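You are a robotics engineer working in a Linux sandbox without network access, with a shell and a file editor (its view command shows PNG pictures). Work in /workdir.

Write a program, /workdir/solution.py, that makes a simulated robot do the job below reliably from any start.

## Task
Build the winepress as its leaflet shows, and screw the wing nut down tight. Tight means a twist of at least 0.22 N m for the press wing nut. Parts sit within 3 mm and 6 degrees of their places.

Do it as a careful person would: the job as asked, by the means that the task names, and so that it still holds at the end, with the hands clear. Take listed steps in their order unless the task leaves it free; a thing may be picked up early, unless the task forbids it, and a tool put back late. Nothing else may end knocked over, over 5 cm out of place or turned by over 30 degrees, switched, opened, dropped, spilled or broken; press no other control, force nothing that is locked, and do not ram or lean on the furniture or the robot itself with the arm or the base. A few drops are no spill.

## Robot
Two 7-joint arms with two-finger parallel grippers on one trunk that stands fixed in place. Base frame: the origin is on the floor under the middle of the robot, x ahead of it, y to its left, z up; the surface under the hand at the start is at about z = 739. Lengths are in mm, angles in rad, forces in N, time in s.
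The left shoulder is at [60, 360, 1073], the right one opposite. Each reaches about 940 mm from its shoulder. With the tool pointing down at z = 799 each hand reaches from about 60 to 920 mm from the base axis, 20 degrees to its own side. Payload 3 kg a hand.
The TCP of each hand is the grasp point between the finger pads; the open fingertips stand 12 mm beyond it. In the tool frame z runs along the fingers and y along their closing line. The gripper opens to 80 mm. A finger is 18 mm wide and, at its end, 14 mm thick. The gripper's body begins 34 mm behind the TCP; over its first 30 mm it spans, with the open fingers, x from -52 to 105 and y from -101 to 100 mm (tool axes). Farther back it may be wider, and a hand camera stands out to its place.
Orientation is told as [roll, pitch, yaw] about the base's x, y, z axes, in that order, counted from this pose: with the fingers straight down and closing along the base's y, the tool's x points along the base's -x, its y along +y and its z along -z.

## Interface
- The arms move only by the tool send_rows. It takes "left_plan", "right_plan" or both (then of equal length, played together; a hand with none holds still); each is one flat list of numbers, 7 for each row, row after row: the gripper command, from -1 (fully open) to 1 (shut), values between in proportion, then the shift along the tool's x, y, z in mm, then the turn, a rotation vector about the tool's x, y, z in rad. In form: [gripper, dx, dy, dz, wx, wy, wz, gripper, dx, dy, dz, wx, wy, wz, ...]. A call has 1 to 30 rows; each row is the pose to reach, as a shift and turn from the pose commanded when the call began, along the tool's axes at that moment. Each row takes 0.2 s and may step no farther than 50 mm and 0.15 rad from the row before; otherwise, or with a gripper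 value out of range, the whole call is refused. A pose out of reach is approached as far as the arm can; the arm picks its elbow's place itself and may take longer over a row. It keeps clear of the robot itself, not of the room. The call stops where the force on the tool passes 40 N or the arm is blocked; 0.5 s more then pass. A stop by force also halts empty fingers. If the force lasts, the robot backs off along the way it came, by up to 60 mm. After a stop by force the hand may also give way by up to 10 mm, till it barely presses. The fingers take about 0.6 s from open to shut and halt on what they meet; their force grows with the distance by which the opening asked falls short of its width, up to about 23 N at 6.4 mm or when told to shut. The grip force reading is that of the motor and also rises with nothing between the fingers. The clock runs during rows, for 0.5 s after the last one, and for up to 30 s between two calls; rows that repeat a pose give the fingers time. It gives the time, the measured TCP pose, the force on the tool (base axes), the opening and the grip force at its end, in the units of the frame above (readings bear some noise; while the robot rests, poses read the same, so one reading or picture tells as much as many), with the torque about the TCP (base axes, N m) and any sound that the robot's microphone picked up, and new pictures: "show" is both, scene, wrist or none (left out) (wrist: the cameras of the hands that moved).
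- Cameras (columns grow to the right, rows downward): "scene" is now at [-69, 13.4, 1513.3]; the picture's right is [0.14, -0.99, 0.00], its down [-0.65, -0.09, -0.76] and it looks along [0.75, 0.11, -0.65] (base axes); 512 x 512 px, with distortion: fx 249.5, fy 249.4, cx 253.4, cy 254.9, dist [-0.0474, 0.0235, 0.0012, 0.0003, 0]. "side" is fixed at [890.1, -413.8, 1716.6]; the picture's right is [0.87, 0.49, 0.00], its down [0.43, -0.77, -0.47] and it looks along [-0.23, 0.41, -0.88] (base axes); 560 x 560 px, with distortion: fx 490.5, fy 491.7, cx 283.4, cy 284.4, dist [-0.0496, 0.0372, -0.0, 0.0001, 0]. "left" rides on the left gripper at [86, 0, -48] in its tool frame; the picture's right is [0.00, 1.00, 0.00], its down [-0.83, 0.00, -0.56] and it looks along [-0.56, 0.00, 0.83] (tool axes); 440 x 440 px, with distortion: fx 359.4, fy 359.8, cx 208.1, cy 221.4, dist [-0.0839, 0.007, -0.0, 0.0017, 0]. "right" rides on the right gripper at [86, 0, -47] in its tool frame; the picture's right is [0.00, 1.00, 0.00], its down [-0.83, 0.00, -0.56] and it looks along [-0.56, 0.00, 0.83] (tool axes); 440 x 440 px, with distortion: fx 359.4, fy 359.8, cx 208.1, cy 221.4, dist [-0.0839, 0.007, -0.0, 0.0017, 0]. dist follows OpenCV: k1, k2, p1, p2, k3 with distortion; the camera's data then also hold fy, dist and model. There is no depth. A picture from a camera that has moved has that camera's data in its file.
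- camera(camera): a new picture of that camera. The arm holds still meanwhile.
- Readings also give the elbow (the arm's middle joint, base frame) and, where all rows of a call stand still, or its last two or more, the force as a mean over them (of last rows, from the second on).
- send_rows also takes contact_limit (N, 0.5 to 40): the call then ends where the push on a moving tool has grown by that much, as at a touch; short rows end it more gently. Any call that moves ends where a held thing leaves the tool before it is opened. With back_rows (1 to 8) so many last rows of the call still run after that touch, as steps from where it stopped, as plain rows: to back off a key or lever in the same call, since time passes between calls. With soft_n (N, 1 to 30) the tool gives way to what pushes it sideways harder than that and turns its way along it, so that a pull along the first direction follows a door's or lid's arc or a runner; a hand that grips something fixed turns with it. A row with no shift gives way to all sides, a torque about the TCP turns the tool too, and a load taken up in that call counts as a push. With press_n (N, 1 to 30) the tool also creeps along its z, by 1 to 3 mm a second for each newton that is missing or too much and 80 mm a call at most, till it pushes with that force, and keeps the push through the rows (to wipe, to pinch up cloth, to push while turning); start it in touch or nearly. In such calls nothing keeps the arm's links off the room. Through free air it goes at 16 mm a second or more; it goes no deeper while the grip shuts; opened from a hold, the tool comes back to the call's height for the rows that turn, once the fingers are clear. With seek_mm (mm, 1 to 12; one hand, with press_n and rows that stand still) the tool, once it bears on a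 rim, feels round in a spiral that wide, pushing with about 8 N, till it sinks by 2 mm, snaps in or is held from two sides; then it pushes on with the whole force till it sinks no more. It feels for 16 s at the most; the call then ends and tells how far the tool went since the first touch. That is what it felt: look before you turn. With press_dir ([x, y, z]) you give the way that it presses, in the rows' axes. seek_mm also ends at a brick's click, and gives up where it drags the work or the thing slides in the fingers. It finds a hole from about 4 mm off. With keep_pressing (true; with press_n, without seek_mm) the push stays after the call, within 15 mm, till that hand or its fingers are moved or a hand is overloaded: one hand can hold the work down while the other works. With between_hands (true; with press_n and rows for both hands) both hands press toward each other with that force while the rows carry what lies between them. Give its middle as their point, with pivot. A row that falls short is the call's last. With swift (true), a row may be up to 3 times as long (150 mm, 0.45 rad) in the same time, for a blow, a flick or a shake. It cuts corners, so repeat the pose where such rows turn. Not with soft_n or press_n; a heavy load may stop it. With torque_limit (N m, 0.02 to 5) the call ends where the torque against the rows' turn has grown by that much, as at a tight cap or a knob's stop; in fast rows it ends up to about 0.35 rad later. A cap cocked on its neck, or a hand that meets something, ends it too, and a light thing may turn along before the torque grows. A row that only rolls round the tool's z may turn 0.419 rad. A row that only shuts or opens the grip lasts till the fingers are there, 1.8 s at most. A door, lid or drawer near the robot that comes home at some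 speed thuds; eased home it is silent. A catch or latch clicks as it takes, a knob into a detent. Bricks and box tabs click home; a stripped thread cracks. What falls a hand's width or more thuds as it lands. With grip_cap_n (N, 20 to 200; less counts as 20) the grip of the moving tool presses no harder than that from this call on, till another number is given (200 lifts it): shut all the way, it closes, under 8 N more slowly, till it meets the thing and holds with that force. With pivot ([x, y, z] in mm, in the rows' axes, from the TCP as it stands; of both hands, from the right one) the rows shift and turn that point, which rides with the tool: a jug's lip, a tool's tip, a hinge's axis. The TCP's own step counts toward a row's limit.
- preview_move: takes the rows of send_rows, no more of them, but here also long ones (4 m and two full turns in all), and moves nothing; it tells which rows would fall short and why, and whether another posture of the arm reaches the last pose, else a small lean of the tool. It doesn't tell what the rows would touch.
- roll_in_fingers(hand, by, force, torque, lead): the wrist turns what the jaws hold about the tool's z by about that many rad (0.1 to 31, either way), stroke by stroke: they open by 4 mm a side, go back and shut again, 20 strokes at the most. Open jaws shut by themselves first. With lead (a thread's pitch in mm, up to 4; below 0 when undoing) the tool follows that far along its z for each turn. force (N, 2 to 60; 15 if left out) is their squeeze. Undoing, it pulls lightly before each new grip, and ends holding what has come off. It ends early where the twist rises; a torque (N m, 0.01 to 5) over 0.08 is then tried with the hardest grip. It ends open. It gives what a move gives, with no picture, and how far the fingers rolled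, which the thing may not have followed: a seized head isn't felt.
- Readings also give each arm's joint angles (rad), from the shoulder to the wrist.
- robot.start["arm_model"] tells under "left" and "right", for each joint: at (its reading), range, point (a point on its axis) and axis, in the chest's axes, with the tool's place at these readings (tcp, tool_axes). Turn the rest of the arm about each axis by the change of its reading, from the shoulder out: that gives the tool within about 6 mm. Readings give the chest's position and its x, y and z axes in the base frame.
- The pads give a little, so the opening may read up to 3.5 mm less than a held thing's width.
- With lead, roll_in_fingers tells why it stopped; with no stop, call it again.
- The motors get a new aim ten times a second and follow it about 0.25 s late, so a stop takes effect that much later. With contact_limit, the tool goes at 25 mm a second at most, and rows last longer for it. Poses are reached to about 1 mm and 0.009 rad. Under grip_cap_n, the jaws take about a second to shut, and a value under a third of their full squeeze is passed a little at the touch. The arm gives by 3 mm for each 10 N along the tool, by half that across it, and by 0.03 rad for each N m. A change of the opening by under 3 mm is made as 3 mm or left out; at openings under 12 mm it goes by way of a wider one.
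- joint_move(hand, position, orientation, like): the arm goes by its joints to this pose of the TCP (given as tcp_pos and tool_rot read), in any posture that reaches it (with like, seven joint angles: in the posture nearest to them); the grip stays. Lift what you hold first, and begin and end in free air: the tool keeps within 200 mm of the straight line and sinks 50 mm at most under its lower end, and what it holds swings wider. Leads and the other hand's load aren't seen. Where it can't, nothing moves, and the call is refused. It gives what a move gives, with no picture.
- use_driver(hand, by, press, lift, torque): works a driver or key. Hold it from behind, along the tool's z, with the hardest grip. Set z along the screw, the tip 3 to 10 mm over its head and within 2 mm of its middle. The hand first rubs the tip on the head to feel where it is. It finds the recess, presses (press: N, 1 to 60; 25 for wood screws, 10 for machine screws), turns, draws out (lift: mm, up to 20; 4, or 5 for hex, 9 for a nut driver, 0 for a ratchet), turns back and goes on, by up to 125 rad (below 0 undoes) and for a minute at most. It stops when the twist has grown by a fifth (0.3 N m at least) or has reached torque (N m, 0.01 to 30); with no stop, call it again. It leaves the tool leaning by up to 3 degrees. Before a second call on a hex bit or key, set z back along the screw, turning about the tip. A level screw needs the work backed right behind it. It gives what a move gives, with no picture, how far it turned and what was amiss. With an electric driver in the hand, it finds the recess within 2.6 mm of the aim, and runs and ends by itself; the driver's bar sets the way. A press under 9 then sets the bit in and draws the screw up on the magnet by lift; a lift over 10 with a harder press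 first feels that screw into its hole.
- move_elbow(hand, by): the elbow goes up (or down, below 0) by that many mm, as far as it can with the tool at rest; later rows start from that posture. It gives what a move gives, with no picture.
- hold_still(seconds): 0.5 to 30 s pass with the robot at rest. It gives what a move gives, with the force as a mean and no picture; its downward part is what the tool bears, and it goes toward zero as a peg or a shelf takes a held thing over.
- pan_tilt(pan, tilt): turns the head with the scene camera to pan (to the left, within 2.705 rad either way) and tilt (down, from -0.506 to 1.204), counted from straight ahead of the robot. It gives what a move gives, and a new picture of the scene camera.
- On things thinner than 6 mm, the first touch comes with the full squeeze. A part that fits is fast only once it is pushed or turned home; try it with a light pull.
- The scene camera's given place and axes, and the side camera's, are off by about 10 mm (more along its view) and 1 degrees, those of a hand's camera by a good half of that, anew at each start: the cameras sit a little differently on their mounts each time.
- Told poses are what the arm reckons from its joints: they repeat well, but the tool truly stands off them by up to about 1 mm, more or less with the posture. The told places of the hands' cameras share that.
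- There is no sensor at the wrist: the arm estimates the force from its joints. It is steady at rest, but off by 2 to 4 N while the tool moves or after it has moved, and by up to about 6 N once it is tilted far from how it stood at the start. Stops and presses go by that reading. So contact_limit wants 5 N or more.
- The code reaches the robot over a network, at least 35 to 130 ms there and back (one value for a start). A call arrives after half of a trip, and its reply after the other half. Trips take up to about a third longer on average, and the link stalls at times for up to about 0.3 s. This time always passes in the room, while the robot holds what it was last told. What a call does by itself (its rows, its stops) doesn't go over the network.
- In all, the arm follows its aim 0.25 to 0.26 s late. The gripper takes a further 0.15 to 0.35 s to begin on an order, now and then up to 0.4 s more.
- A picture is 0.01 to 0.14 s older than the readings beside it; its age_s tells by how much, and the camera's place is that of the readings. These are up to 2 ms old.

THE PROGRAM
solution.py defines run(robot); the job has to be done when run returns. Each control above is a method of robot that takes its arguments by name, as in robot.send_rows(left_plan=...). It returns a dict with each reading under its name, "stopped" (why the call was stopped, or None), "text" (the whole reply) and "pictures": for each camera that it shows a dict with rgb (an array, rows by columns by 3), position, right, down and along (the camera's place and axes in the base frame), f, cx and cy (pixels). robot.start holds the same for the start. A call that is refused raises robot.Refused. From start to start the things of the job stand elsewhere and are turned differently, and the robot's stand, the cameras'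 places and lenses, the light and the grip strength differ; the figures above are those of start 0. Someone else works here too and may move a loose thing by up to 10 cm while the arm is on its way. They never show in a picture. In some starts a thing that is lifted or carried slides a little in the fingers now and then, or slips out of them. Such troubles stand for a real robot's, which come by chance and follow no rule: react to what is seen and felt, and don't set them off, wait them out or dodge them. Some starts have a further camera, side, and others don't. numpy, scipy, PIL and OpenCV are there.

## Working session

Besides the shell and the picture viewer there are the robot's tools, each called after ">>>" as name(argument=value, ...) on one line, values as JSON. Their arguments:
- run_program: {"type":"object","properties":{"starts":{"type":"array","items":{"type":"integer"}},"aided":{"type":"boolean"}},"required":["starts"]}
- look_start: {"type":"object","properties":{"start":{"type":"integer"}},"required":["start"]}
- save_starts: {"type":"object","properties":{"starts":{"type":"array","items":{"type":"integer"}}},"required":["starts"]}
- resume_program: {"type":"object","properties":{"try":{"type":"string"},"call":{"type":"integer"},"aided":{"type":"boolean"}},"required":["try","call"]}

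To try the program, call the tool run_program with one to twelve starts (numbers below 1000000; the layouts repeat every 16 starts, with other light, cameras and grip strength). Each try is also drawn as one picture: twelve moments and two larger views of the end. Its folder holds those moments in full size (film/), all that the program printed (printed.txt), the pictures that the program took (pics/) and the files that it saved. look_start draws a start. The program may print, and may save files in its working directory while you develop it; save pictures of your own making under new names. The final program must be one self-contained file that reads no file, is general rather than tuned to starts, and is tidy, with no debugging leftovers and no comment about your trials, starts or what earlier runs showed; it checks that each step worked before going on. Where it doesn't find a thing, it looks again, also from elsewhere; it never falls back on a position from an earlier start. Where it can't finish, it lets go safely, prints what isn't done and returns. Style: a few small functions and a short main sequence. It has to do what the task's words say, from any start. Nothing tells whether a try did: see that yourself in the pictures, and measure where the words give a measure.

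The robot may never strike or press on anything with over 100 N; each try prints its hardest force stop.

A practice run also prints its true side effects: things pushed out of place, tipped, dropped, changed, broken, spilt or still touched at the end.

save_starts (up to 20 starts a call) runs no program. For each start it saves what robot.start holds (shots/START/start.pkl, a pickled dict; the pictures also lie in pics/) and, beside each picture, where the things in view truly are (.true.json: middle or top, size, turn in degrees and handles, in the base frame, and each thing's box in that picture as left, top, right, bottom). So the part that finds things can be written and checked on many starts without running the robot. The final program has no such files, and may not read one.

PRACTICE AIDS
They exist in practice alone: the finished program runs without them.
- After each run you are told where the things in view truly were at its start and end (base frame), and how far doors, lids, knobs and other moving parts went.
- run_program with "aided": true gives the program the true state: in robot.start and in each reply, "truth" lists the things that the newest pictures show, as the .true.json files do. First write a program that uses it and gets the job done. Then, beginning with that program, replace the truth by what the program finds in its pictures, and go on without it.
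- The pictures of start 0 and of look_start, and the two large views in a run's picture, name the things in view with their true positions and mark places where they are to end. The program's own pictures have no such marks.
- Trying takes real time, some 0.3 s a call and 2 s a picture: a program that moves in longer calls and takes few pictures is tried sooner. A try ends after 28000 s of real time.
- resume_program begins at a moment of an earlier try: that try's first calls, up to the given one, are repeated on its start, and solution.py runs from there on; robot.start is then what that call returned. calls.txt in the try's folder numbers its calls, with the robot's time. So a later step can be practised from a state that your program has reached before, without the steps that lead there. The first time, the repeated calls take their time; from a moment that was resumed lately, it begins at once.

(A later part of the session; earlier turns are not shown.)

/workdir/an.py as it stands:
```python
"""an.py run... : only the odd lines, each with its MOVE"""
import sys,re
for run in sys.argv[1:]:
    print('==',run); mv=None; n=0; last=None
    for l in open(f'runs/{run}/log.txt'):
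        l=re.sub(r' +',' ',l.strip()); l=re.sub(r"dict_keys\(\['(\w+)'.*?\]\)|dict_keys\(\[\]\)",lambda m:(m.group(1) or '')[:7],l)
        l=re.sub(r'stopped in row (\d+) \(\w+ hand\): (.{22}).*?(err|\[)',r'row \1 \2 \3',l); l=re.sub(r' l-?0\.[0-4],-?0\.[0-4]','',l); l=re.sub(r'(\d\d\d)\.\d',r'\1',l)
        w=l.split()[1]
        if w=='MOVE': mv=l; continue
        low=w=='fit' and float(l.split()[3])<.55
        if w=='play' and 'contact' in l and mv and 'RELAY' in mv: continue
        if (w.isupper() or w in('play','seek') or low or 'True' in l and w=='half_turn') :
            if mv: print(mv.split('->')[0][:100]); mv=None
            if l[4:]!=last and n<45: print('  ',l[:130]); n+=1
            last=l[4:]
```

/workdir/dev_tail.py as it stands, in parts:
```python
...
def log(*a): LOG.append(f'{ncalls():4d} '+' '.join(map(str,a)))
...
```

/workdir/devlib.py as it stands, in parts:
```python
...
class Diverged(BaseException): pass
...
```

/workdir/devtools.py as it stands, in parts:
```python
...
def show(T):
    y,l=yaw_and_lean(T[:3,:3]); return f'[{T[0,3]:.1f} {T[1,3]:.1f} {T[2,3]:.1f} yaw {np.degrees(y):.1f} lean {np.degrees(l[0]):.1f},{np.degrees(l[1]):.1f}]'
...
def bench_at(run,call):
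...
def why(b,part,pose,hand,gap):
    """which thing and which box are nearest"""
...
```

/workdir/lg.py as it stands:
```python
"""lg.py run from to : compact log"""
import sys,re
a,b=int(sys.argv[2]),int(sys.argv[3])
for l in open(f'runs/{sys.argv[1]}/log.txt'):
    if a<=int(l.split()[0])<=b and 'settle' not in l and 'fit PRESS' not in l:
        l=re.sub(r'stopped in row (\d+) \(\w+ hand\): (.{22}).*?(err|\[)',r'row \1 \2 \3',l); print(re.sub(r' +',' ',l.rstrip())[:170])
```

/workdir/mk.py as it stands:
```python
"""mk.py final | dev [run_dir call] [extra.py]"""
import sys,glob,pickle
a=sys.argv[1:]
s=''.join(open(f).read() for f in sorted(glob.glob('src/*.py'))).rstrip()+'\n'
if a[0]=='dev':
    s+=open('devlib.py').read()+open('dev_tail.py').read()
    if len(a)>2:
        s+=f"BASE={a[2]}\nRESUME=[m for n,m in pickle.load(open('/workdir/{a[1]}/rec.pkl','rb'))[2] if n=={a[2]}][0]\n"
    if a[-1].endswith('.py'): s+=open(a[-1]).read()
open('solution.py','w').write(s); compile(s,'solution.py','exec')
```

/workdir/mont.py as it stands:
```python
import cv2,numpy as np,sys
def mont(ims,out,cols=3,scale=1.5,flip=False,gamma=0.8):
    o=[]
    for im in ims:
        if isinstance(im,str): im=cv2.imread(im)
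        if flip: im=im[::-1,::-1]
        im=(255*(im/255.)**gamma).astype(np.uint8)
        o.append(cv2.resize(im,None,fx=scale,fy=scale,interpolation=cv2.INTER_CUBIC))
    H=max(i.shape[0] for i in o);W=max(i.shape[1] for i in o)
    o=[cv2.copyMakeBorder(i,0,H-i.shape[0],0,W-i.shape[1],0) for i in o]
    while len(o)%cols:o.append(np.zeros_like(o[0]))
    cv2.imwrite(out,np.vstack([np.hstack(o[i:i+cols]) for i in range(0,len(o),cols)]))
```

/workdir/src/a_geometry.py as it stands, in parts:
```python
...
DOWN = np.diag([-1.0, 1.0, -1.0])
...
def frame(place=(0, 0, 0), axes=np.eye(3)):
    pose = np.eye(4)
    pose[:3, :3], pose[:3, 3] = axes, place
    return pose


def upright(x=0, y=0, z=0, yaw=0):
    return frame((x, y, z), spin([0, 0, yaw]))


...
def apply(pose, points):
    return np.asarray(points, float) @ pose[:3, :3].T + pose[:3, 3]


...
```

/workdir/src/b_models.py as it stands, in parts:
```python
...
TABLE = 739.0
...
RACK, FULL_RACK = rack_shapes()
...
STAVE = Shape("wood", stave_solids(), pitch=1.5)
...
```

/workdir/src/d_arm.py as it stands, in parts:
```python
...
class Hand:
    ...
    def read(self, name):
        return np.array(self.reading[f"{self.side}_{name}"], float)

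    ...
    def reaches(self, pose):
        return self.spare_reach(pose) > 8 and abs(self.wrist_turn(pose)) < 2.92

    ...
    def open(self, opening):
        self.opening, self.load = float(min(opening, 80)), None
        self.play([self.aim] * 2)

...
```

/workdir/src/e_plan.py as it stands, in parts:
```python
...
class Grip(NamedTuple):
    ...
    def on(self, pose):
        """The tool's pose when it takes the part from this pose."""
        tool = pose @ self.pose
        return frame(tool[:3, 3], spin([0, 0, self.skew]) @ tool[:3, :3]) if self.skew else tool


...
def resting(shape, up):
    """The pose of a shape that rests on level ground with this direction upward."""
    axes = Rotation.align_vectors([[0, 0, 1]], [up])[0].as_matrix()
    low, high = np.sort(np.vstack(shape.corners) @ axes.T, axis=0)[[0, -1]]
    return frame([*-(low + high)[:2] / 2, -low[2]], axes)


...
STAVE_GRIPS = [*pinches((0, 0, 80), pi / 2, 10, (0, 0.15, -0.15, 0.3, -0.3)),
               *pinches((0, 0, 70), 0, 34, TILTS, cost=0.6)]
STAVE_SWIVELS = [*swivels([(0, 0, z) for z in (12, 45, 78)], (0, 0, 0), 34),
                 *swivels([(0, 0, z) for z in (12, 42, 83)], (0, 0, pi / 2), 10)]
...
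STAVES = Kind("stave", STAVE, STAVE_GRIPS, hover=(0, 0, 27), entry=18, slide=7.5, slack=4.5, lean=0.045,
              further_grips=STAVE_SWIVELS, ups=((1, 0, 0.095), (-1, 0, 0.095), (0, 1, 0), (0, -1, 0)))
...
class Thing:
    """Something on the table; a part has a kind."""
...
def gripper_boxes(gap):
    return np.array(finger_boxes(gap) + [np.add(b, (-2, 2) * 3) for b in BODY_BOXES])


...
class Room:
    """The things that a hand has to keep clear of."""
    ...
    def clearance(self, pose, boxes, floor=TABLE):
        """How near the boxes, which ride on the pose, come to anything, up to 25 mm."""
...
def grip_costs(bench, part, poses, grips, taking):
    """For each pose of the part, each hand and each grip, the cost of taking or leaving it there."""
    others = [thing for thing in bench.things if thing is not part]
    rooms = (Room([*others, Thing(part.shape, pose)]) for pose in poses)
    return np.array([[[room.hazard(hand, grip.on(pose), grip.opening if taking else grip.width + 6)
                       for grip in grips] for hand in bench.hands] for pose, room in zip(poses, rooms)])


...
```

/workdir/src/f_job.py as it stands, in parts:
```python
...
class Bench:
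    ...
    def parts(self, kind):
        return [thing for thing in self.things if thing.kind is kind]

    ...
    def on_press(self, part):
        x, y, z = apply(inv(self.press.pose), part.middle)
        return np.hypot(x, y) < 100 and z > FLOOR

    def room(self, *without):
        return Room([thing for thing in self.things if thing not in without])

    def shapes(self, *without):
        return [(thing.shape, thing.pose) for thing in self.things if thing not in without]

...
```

```bash
cd /workdir && cat > t15.py <<'E'
from devtools import *
b=bench_at('029_start55',1028); part=[p for p in b.parts(STAVES) if p.fallen][0]
grips=STAVE_GRIPS+STAVE_SWIVELS; room=b.room(part); outline=part.shape.bounds.T.reshape(1,6)
for skew in (0,.4,-.4,.7,-.7,1,-1):
    G=[g._replace(skew=skew) for g in grips]; t=time.time()
    c=grip_costs(b,part,[part.pose],G,True)[0]; ok=np.argwhere(np.isfinite(c))
    print(skew,len(ok),round(time.time()-t))
    for h,i in ok[:8]:
        g=G[i]; print('   ',h,g.width,apply(g.pose,[0,0,0]).round(),show(g.on(part.pose)@frame(axes=DOWN)),round(c[h,i],1),room.clearance(g.on(part.pose)@inv(g.pose),outline,-np.inf))
for skew in (.7,-.7,1,-1):
  for g in grips:
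    g=g._replace(skew=skew); T=g.on(part.pose)
    if g.width==10 and T[2,2]<-.99 and g.cost<1.2 and g.cost>1:
        for h in b.hands:
            if h.reaches(T): print(skew,h.side,apply(g.pose,[0,0,0]).round(),why(b,part,T,h,g.opening), Room([Thing(part.shape,part.pose)]).clearance(T,gripper_boxes(g.opening)))
E
python t15.py
```

```text
0 0 0
0.4 0 0
-0.4 0 0
0.7 0 0
-0.7 0 0
1 0 0
-1 0 0
```

```bash
cd /workdir && cat > t16.py <<'E'
from devtools import *
import sys
rng=np.random.default_rng(int(sys.argv[1])); out=[]
for run,call in [('029_start55',737),('029_start47',760)][int(sys.argv[1]):][:1]:
    b=bench_at(run,call); part=[p for p in b.parts(STAVES) if not b.on_press(p)][0]
    grips=STAVE_GRIPS+STAVE_SWIVELS; room=b.room(part); outline=part.shape.bounds.T.reshape(1,6); others=b.shapes(part)
    racks=[t for t in b.things if t.shape is RACK]
    while len(out)<70:
        r=racks[rng.integers(2)]; xy=apply(r.pose,[rng.uniform(-100,100),0,0])[:2]+rng.normal(size=2)*60
        up=STAVES.ups[rng.choice(4,p=[.38,.38,.12,.12])]
        P=upright(*xy,TABLE,rng.uniform(-pi,pi))@resting(STAVE,up)
        if xy[0]<520 or room.clearance(P,outline,-np.inf)<0.5: continue
        part.pose=P; res=None
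        for skew in (0,.4,-.4,.7,-.7,1,-1):
            G=[g._replace(skew=skew) for g in grips]
            c=grip_costs(b,part,[P],G,True)[0]
            if any(not skew or room.clearance(G[i].on(P)@inv(G[i].pose),outline,-np.inf) for h,i in np.argwhere(np.isfinite(c))): res=skew; break
        out.append(res)
        if res!=0: print(xy.round(),'edge' if up[1] else 'flat',round(np.degrees(np.arctan2(P[1,2],P[0,2]))%180),res)
print(len(out),sum(r==0 for r in out),sum(r is None for r in out))
E
python t16.py 0 > /tmp/a.txt & python t16.py 1 > /tmp/b.txt; wait; cat /tmp/a.txt /tmp/b.txt
```

```text
[709.  31.] flat 122 None
[766.  44.] flat 120 None
[932. 277.] flat 62 None
[963. 264.] flat 41 None
[901. -86.] flat 73 -0.4
[709. 215.] edge 3 None
[729.  26.] flat 63 None
[741.  69.] flat 16 None
[754. 189.] flat 101 None
[ 894. -113.] edge 80 -0.4
[769. 209.] flat 2 None
[761.  11.] flat 31 None
[806. 219.] edge 135 -0.4
[833. 190.] edge 14 None
[596. 193.] flat 68 0.4
[796. 211.] flat 171 None
[772. 206.] flat 5 None
[849.  16.] edge 155 None
[912. 236.] flat 33 None
[ 862. -109.] flat 179 None
[691.  57.] flat 161 None
[674. 357.] flat 17 None
[773.  26.] edge 4 None
[935.  50.] flat 12 None
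[884. 193.] flat 45 None
[921.  -3.] edge 103 None
[964. 397.] flat 154 None
[796.  34.] flat 169 None
[922. 227.] edge 91 None
[997. 299.] flat 83 None
[900. 203.] edge 28 None
[ 875. -144.] flat 106 0.7
[841. 234.] edge 11 None
[907. 244.] flat 73 None
[996. 316.] flat 168 None
[897.   8.] flat 100 None
[900.  -3.] flat 101 None
70 33 32
[609.  34.] flat 100 -0.4
[792.  23.] flat 130 None
[812. -23.] edge 91 -0.4
[783. 326.] edge 169 None
[633. 242.] edge 168 None
[691. -25.] edge 31 None
[757.  -1.] flat 76 None
[639. -35.] flat 170 None
[811. -64.] edge 144 None
[656. 222.] flat 6 None
[704. 140.] flat 180 None
[ 849. -110.] flat 86 -0.7
[628. 223.] flat 21 None
[ 686. -144.] edge 0 None
[600. 175.] flat 60 0.7
[787. 218.] edge 19 None
[711. -18.] edge 11 None
[774. -12.] edge 31 0.7
[726. 347.] flat 172 None
[596. 210.] flat 67 0.4
[804. -12.] edge 49 0.4
[761. -11.] flat 38 None
[734. 197.] flat 169 None
[630. 218.] flat 3 None
[707. 197.] flat 143 None
[702. 202.] flat 148 None
[729. -27.] flat 20 None
[725. -24.] edge 169 -1
70 42 20
```

```bash
cd /workdir && python - <<'E'
import glob,re,numpy as np
tot={}
for f in sorted(glob.glob('runs/02[4-9]*/log.txt')):
    L=open(f).read().split('\n'); mv=None
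    for i,l in enumerate(L):
        if ' MOVE ' in l: mv=l; k=l.split()[2]; tot[k]=tot.get(k,0)+1
        if 'SLIPPED' in l and mv and ('block' not in mv or 'w20' in mv):
            h=next((x for x in L[i:i+4] if 'HUNT' in x),'')
            p=np.array(re.search(r'\[(\S+) (\S+) (\S+)',mv).groups(),float); q=np.array(re.search(r'\[(\S+) (\S+) (\S+)',l).groups(),float)
            r=re.search(r'\[(\S+) (\S+) (\S+) y\S+(?: l(\S+),(\S+))?\]',h)
            if not r: continue
            e=np.array(r.groups()[:3],float); lean=np.hypot(float(r[4]),float(r[5]))
            print(f.split('/')[1][1:].replace('_start','/'),*mv.split()[2:3],re.search(r'w[\d.]+ tilt \S+',mv)[0],'at',p[:2].round(),'hand',(q-p).round(),'ends',(e-p).round(),round(lean))
print(tot)
E
```

```text
24/20 stave w10 tilt 0.30 at [730. -92.] hand [ -0.   1. 243.] ends [-0. -1.  0.] 0
24/20 stave w10 tilt 0.15 at [613. 289.] hand [ -0.   1. 113.] ends [-0. -0. -0.] 0
24/21 stave w10 tilt 0.15 at [824. 277.] hand [ -0.  -2. 193.] ends [-0. -2. -0.] 0
24/21 wing w30 tilt 0.20 at [ 664. -335.] hand [ 39. 291. 218.] ends [ 60. 336.  54.] 85
24/23 stave w10 tilt 0.30 at [758. -63.] hand [  0.  -1. 282.] ends [-0.  1. -1.] 0
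24/24 plate w34 tilt 0.20 at [865. 456.] hand [-0. -0. 40.] ends [-0.  1. -1.] 0
24/24 plate w34 tilt 0.20 at [865. 457.] hand [ -2.   0. 227.] ends [-2. -6.  0.] 1
24/27 board w20.1 tilt 0.40 at [ 672. -230.] hand [ 28. -24. 247.] ends [-14.  -6.  -1.] 0
24/27 block w20.2 tilt 0.30 at [ 632. -241.] hand [-24.   3.  42.] ends [-2.  1. -1.] 0
24/27 stave w10 tilt 0.15 at [610. 266.] hand [ -0.   1. 113.] ends [-77.  26.  -7.] 84
26/31 hoop w29 tilt 0.20 at [689. 509.] hand [-91.  -5.  41.] ends [-1. -1. -0.] 0
26/31 hoop w29 tilt 0.20 at [688. 508.] hand [  32. -500.  235.] ends [   2. -360.  125.] 142
26/32 stave w10 tilt 0.00 at [748. 257.] hand [ -0.   1. 112.] ends [-1. -1.  1.] 0
26/32 plate w34 tilt 0.50 at [913. 397.] hand [-1.  1. 25.] ends [-43.  52.   1.] 1
26/41 block w20.2 tilt 0.30 at [ 589. -259.] hand [-26.   1.  42.] ends [-0.  2.  0.] 0
26/41 plate w34 tilt 0.20 at [846. 431.] hand [ -40. -105.  196.] ends [-24. -64.   1.] 1
27/40 board w20.1 tilt 0.40 at [ 654. -216.] hand [ 26. -26.  34.] ends [ 43. -49.  -1.] 0
27/44 block w20.2 tilt 0.30 at [ 794. -371.] hand [-29.   3. 221.] ends [-3. -2.  0.] 0
27/49 block w20.2 tilt 0.30 at [ 779. -376.] hand [-24.   9.  21.] ends [ 39. -52.  -1.] 0
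27/49 block w20.2 tilt 0.30 at [ 818. -428.] hand [-54. 155. 222.] ends [ 29. 156.  10.] 90
27/54 stave w10 tilt 0.00 at [747. 274.] hand [ -1.   0. 201.] ends [-27.   6.  31.] 113
28/34 stave w34 tilt 0.50 at [865. -65.] hand [  1.  -1. 199.] ends [202. -10.  73.] 68
28/34 stave w10 tilt 0.00 at [726. 310.] hand [  0.  -1. 112.] ends [ 0. -0.  1.] 0
28/44 block w20.2 tilt 0.30 at [ 813. -292.] hand [-28.   3. 106.] ends [ 0. -1. 11.] 90
28/49 block w20.2 tilt 0.30 at [ 779. -376.] hand [-25.  10. 157.] ends [-74.  29.  10.] 90
28/49 stave w10 tilt 0.00 at [679. -83.] hand [ -1.   1. 112.] ends [1. 0. 1.] 0
28/49 hoop w29 tilt 0.20 at [693. 478.] hand [93.  2. 41.] ends [ 3. -3. -0.] 0
29/34 stave w10 tilt 0.00 at [626. 304.] hand [ -1.   0. 203.] ends [-0. -0.  1.] 0
29/34 wing w30 tilt 0.20 at [ 662. -383.] hand [ 1. -0. 74.] ends [-4. 10. 14.] 90
29/34 wing w15.8 tilt 0.00 at [ 658. -373.] hand [-10. 873.  22.] ends [-16. 864. -14.] 2
29/47 stave w10 tilt 0.00 at [664. -94.] hand [ -1.   2. 111.] ends [ 1. -0.  0.] 0
29/48 block w20.2 tilt 0.30 at [ 808. -278.] hand [-26.   4. 120.] ends [-1. 10. -1.] 0
29/48 stave w10 tilt 0.00 at [847. 258.] hand [  0.   0. 112.] ends [-0.  0.  1.] 0
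29/48 stave w10 tilt -0.15 at [715. -97.] hand [ -0.   1. 113.] ends [ 1.  1. -0.] 0
29/51 stave w10 tilt 0.00 at [ 759. -100.] hand [  0.  -0. 112.] ends [ 1. -1. -0.] 0
29/55 stave w34 tilt 0.35 at [855. -50.] hand [-10.   9. 225.] ends [-7. 43.  5.] 89
29/56 stave w10 tilt 0.00 at [798. -66.] hand [ -2.  -1. 112.] ends [-1. -0.  0.] 0
29/56 stave w10 tilt 0.00 at [697. 287.] hand [ -1.   0. 168.] ends [1. 1. 0.] 0
29/56 wing w30 tilt 0.20 at [ 653. -323.] hand [-1. -0. 39.] ends [-1. -1.  0.] 0
29/56 wing w30 tilt 0.20 at [ 652. -324.] hand [-0.  0. 75.] ends [36. 52. 15.] 90
29/57 board w20.1 tilt 0.30 at [ 552. -224.] hand [31. 22. 52.] ends [ 1.  1. -2.] 0
29/57 stave w10 tilt 0.00 at [628. -80.] hand [  0.  -0. 112.] ends [-2. -1.  0.] 12
{'board': 95, 'block': 270, 'stave': 363, 'hoop': 49, 'plate': 40, 'wing': 41}
```

```bash
cd /workdir && cat > stop.py <<'E'
def _stop(b): raise Diverged('stop')
screw_down=_stop
E
cat > stop2.py <<'E'
_adv=advance; CNT=[0]
def advance(*a):
    CNT[0]+=1
    if CNT[0]>2: raise Diverged('stop')
    return _adv(*a)
E
cat > skew.py <<'E'
_bm=best_move
def best_move(bench,part,grips,*a,**k):
    if part.fallen and abs(grips[0].skew)<0.6: return None
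    return _bm(bench,part,grips,*a,**k)
E
cat stop2.py >> skew.py; python - <<'E'
import pickle
for r in ('029_start34','029_start57','024_start27','028_start44'):
    st,calls,marks=pickle.load(open(f'/workdir/runs/{r}/rec.pkl','rb')); print(r,[n for n,m in marks][:28])
E
python an.py 024_start27 | grep -A4 "MOVE stave" | head -20; python mk.py dev runs/029_start34 842 stop.py
```

```text
029_start34 [50, 81, 120, 164, 197, 233, 257, 299, 320, 365, 396, 437, 482, 520, 554, 593, 628, 644, 668, 707, 743, 764, 808, 842, 863, 886, 910, 952]
029_start57 [50, 87, 105, 132, 165, 206, 244, 282, 302, 342, 363, 404, 442, 475, 514, 551, 586, 624, 643, 670, 712, 746, 788, 809, 852, 876, 912, 933]
024_start27 [50, 66, 90, 123, 154, 182, 218, 253, 292, 322, 344, 371, 410, 449, 478, 516, 554, 587, 624, 660, 693, 724, 735, 759, 782, 817, 848, 872]
028_start44 [47, 82, 117, 138, 163, 211, 256, 293, 335, 362, 386, 428, 449, 490, 535, 582, 622, 656, 694, 732, 763, 804, 838, 859, 902]
587 MOVE stave left w10 tilt 0.15 [760 263 749 y179] 
   610 HELD 0.79 (5.1 -1.1 4.1) (-0.1 2.6 -0.1)
724 MOVE stave left w10 tilt 0.15 [610 266 749 y179] 
   735 SLIPPED row 4 the held thing left th [609 267 862 y-91 l-171,3.8] 0.0
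   759 HUNT stave 4 0.84 [532 292 742 y-91 l-83.5,1.2] 11
   759 RELOCATED (533 340 747) [([533, 340, 749], 89.0, 84)] []
906 MOVE wing nut right w30 tilt -0.20 [730 -382 739 y-160] 
```

>>> resume_program(try="029_start34", call=842, aided=true)

```text
start 34: the program ran to its end; ended at 1365 s after 142 calls; force stops 0; side effects: none; picture: runs/030_start34/film.png
truly, at the start (base frame, mm): press stave middle [576.0, 301.0, 798.0], turned 3.0 degrees; press stave middle [626.0, 304.0, 798.0], turned 3.0 degrees; press stave middle [676.0, 306.0, 798.0], turned 3.0 degrees; press stave middle [726.0, 309.0, 798.0], turned 3.0 degrees; press stave middle [776.0, 311.0, 798.0], turned 3.0 degrees; press stave middle [665.0, -55.0, 798.0], turned -3.0 degrees; press stave middle [715.0, -58.0, 798.0], turned -3.0 degrees; press stave middle [765.0, -60.0, 798.0], turned -3.0 degrees; press stave middle [815.0, -63.0, 798.0], turned -3.0 degrees; press stave middle [864.0, -65.0, 798.0], turned -3.0 degrees; press hoop middle [641.0, 454.0, 747.0], turned -5.0 degrees; half moon board middle [573.0, -188.0, 756.0], turned -108.0 degrees; half moon board middle [701.0, -248.0, 756.0], turned -87.0 degrees; notched press block middle [830.0, -167.0, 754.0], turned -22.0 degrees; notched press block middle [791.0, -231.0, 754.0], turned -5.0 degrees; notched press block middle [799.0, -286.0, 754.0], turned -4.0 degrees
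truly, at the end (base frame, mm): press stave middle [699.0, 35.0, 844.0], turned 72.0 degrees; press stave middle [776.0, 60.0, 844.0], turned -36.0 degrees; press stave middle [789.0, 100.0, 844.0], turned 0.0 degrees; press stave middle [651.0, 100.0, 844.0], turned 0.0 degrees; press stave middle [665.0, 141.0, 844.0], turned -36.0 degrees; press stave middle [776.0, 141.0, 844.0], turned 36.0 degrees; press stave middle [742.0, 165.0, 844.0], turned 72.0 degrees; press stave middle [699.0, 166.0, 844.0], turned -72.0 degrees; press stave middle [741.0, 37.0, 844.0], turned -72.0 degrees; press stave middle [664.0, 60.0, 844.0], turned 36.0 degrees; press hoop middle [720.0, 99.0, 869.0], turned -90.0 degrees; half moon board middle [691.0, 100.0, 812.0], turned 90.0 degrees; half moon board middle [750.0, 100.0, 812.0], turned -90.0 degrees; notched press block middle [746.0, 100.0, 864.0], turned -90.0 degrees; notched press block middle [693.0, 100.0, 864.0], turned 90.0 degrees; notched press block middle [720.0, 126.0, 839.0], turned 0.0 degrees
The winepress is not finished: its parts do not stay in their places.
```

```bash
cd /workdir && python lg.py 030_start34 842 1000; python - <<'E'
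import pickle,numpy as np
st,calls,marks=pickle.load(open('/workdir/runs/030_start34/rec.pkl','rb'))
prev=None
for i in range(len(calls)):
    n,kw,r=calls[i]; T=[(t['centre'],t['yaw'],t['tilt']) for k,t in enumerate(r.get('truth') or []) if 'hoop' in t['name'] or abs(t['centre'][0]-741)<3 and abs(t['centre'][1]-35)<5]
    s='right' if 'right_plan' in kw else 'left'
    if T!=prev and T: print(i+843,T,s,r.get(s+'_tcp_pos'),r.get(s+'_force')); prev=T
E
```

```text
 863 checked bo bo bl82/82 bl78/76 bl74/80 bl
 885 CHECK FAILED st79/81/51 st86/84/50 st85/85/59 st82/81/41 st82/83/48 st86/84/56 st33/44/84! st84/83/47 st83/84/56 st82/82/53 bo bo bl76/77 bl81/83 bl72/76 bl
 885 TRUE_UP
 885 MOVE hoop right w12 tilt 0.00 [719.2 100.5 860.1 y90 l-0.8,-0.4] -> [719.5 100.1 861.0 y90 l0.0,0.0]
 894 fit HOOP 0.59 (1.1 -0.9 -0.4) (0.1 0.0 -0.0)
 903 gap 11.9 force 31.0
 910 fit HOOP 0.65 (0.8 0.8 -0.2) (0.6 0.1 -0.1)
 910 stands [0.8 0.8 121.8 y90 l0.6,0.1] ([721.0, 100.0, 869.0], -90.0, 0)
 934 CHECK FAILED st84/85/38 st82/81/45 st85/85/49 st81/77/51 st82/81/50 st88/88/56 st38/40/83! st84/84/53 st84/83/54 st82/79/54 bo bo bl79/78 bl80/83 bl75/76 bl
 934 TRUE_UP
 934 MOVE hoop right w12 tilt 0.00 [720.3 100.8 860.9 y90 l0.6,0.1] -> [719.5 100.1 861.0 y90 l0.0,0.0]
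 943 fit HOOP 0.74 (1.8 -0.8 -0.1) (0.0 0.0 0.0)
 949 gap 11.9 force 30.8
 956 fit HOOP 0.70 (0.4 0.2 -0.0) (0.5 -0.0 0.0)
 956 stands [0.4 0.2 122.0 y90 l0.5,-0.0] ([720.0, 99.0, 869.0], -90.0, 0)
 960 UNWIND left (-2.49 0.75 2.29 2.56 -0.58 1.20 0.19) (-0.35 -0.49 0.06 2.59 0.03 1.03 -0.31) None
 981 CHECK FAILED st80/82/49 st83/84/53 st83/86/60 st86/82/59 st84/83/49 st86/85/52 st43/47/84! st82/78/49 st84/82/69 st82/85/50 bo bo bl82/81 bl74/76 bl74/78 bl
 981 EMPTY_HANDS None
843 [([740.0, 37.0, 844.0], -72.0, 4), ([719.0, 101.0, 869.0], -90.0, 0)] left [718.8, 98.9, 956.2] [0.1, 0.8, 0.1]
903 [([740.0, 37.0, 844.0], -72.0, 4), ([720.0, 101.0, 869.0], -90.0, 0)] right [720.6, 5.9, 876.4] [2.4, -1.7, 0.0]
904 [([740.0, 37.0, 844.0], -72.0, 4), ([721.0, 100.0, 874.0], -90.0, 1)] right [721.7, 4.9, 880.4] [2.3, -0.8, -1.9]
905 [([741.0, 37.0, 844.0], -72.0, 4), ([721.0, 100.0, 870.0], -90.0, 1)] right [721.4, 4.9, 876.1] [2.0, -1.2, -0.2]
906 [([741.0, 37.0, 844.0], -72.0, 4), ([721.0, 100.0, 869.0], -90.0, 0)] right [721.5, 5.0, 876.3] [2.2, -1.1, 0.7]
950 [([741.0, 37.0, 844.0], -72.0, 4), ([720.0, 99.0, 873.0], -90.0, 1)] right [721.4, 4.6, 880.5] [1.8, -0.9, -3.8]
951 [([741.0, 37.0, 844.0], -72.0, 4), ([720.0, 99.0, 870.0], -90.0, 1)] right [721.2, 5.6, 876.8] [2.6, 0.2, -1.8]
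952 [([741.0, 37.0, 844.0], -72.0, 4), ([720.0, 99.0, 869.0], -90.0, 0)] right [721.2, 5.6, 876.9] [2.6, 0.0, -0.8]
```

```bash
cd /workdir && ls && wc -l src/*.py
```

```text
L0.pkl
an.py
base_dev.py
cal0.npy
closeups.pkl
d3.py
dev_tail.py
devlib.py
devtools.py
dims.py
ed.py
eng.py
fits
fk.py
geo.py
h1.txt
h2.txt
jf.py
jn.py
jp.py
js.py
lg.py
ln.py
mk.py
mont.py
n1.py
n2.py
n3.py
n4.py
n5.py
o.png
o1.txt
o2.txt
old
pics
plan16.sh
pp.pkl
q.py
rk.pkl
rp.py
runs
s1.py
s2.py
shots
skew.py
sl.py
solution.py
src
start0
stop.py
stop2.py
t1.py
t10.py
t11.py
t12.py
t13.py
t14.py
t15.py
t16.py
t2.py
t3.py
t4.py
t5.py
t6.py
t7.py
t8.py
t9.py
t_collect.py
tc.py
tc2.py
tf.py
th.py
th2.py
th3.py
tr.py
v
v.png
v1.py
v2.py
x1.py
x2.py
x3.py
x4.py
x5.py
xf.py
  173 src/a_geometry.py
   95 src/b_models.py
  327 src/c_vision.py
  181 src/d_arm.py
  346 src/e_plan.py
  629 src/f_job.py
 1751 total
```

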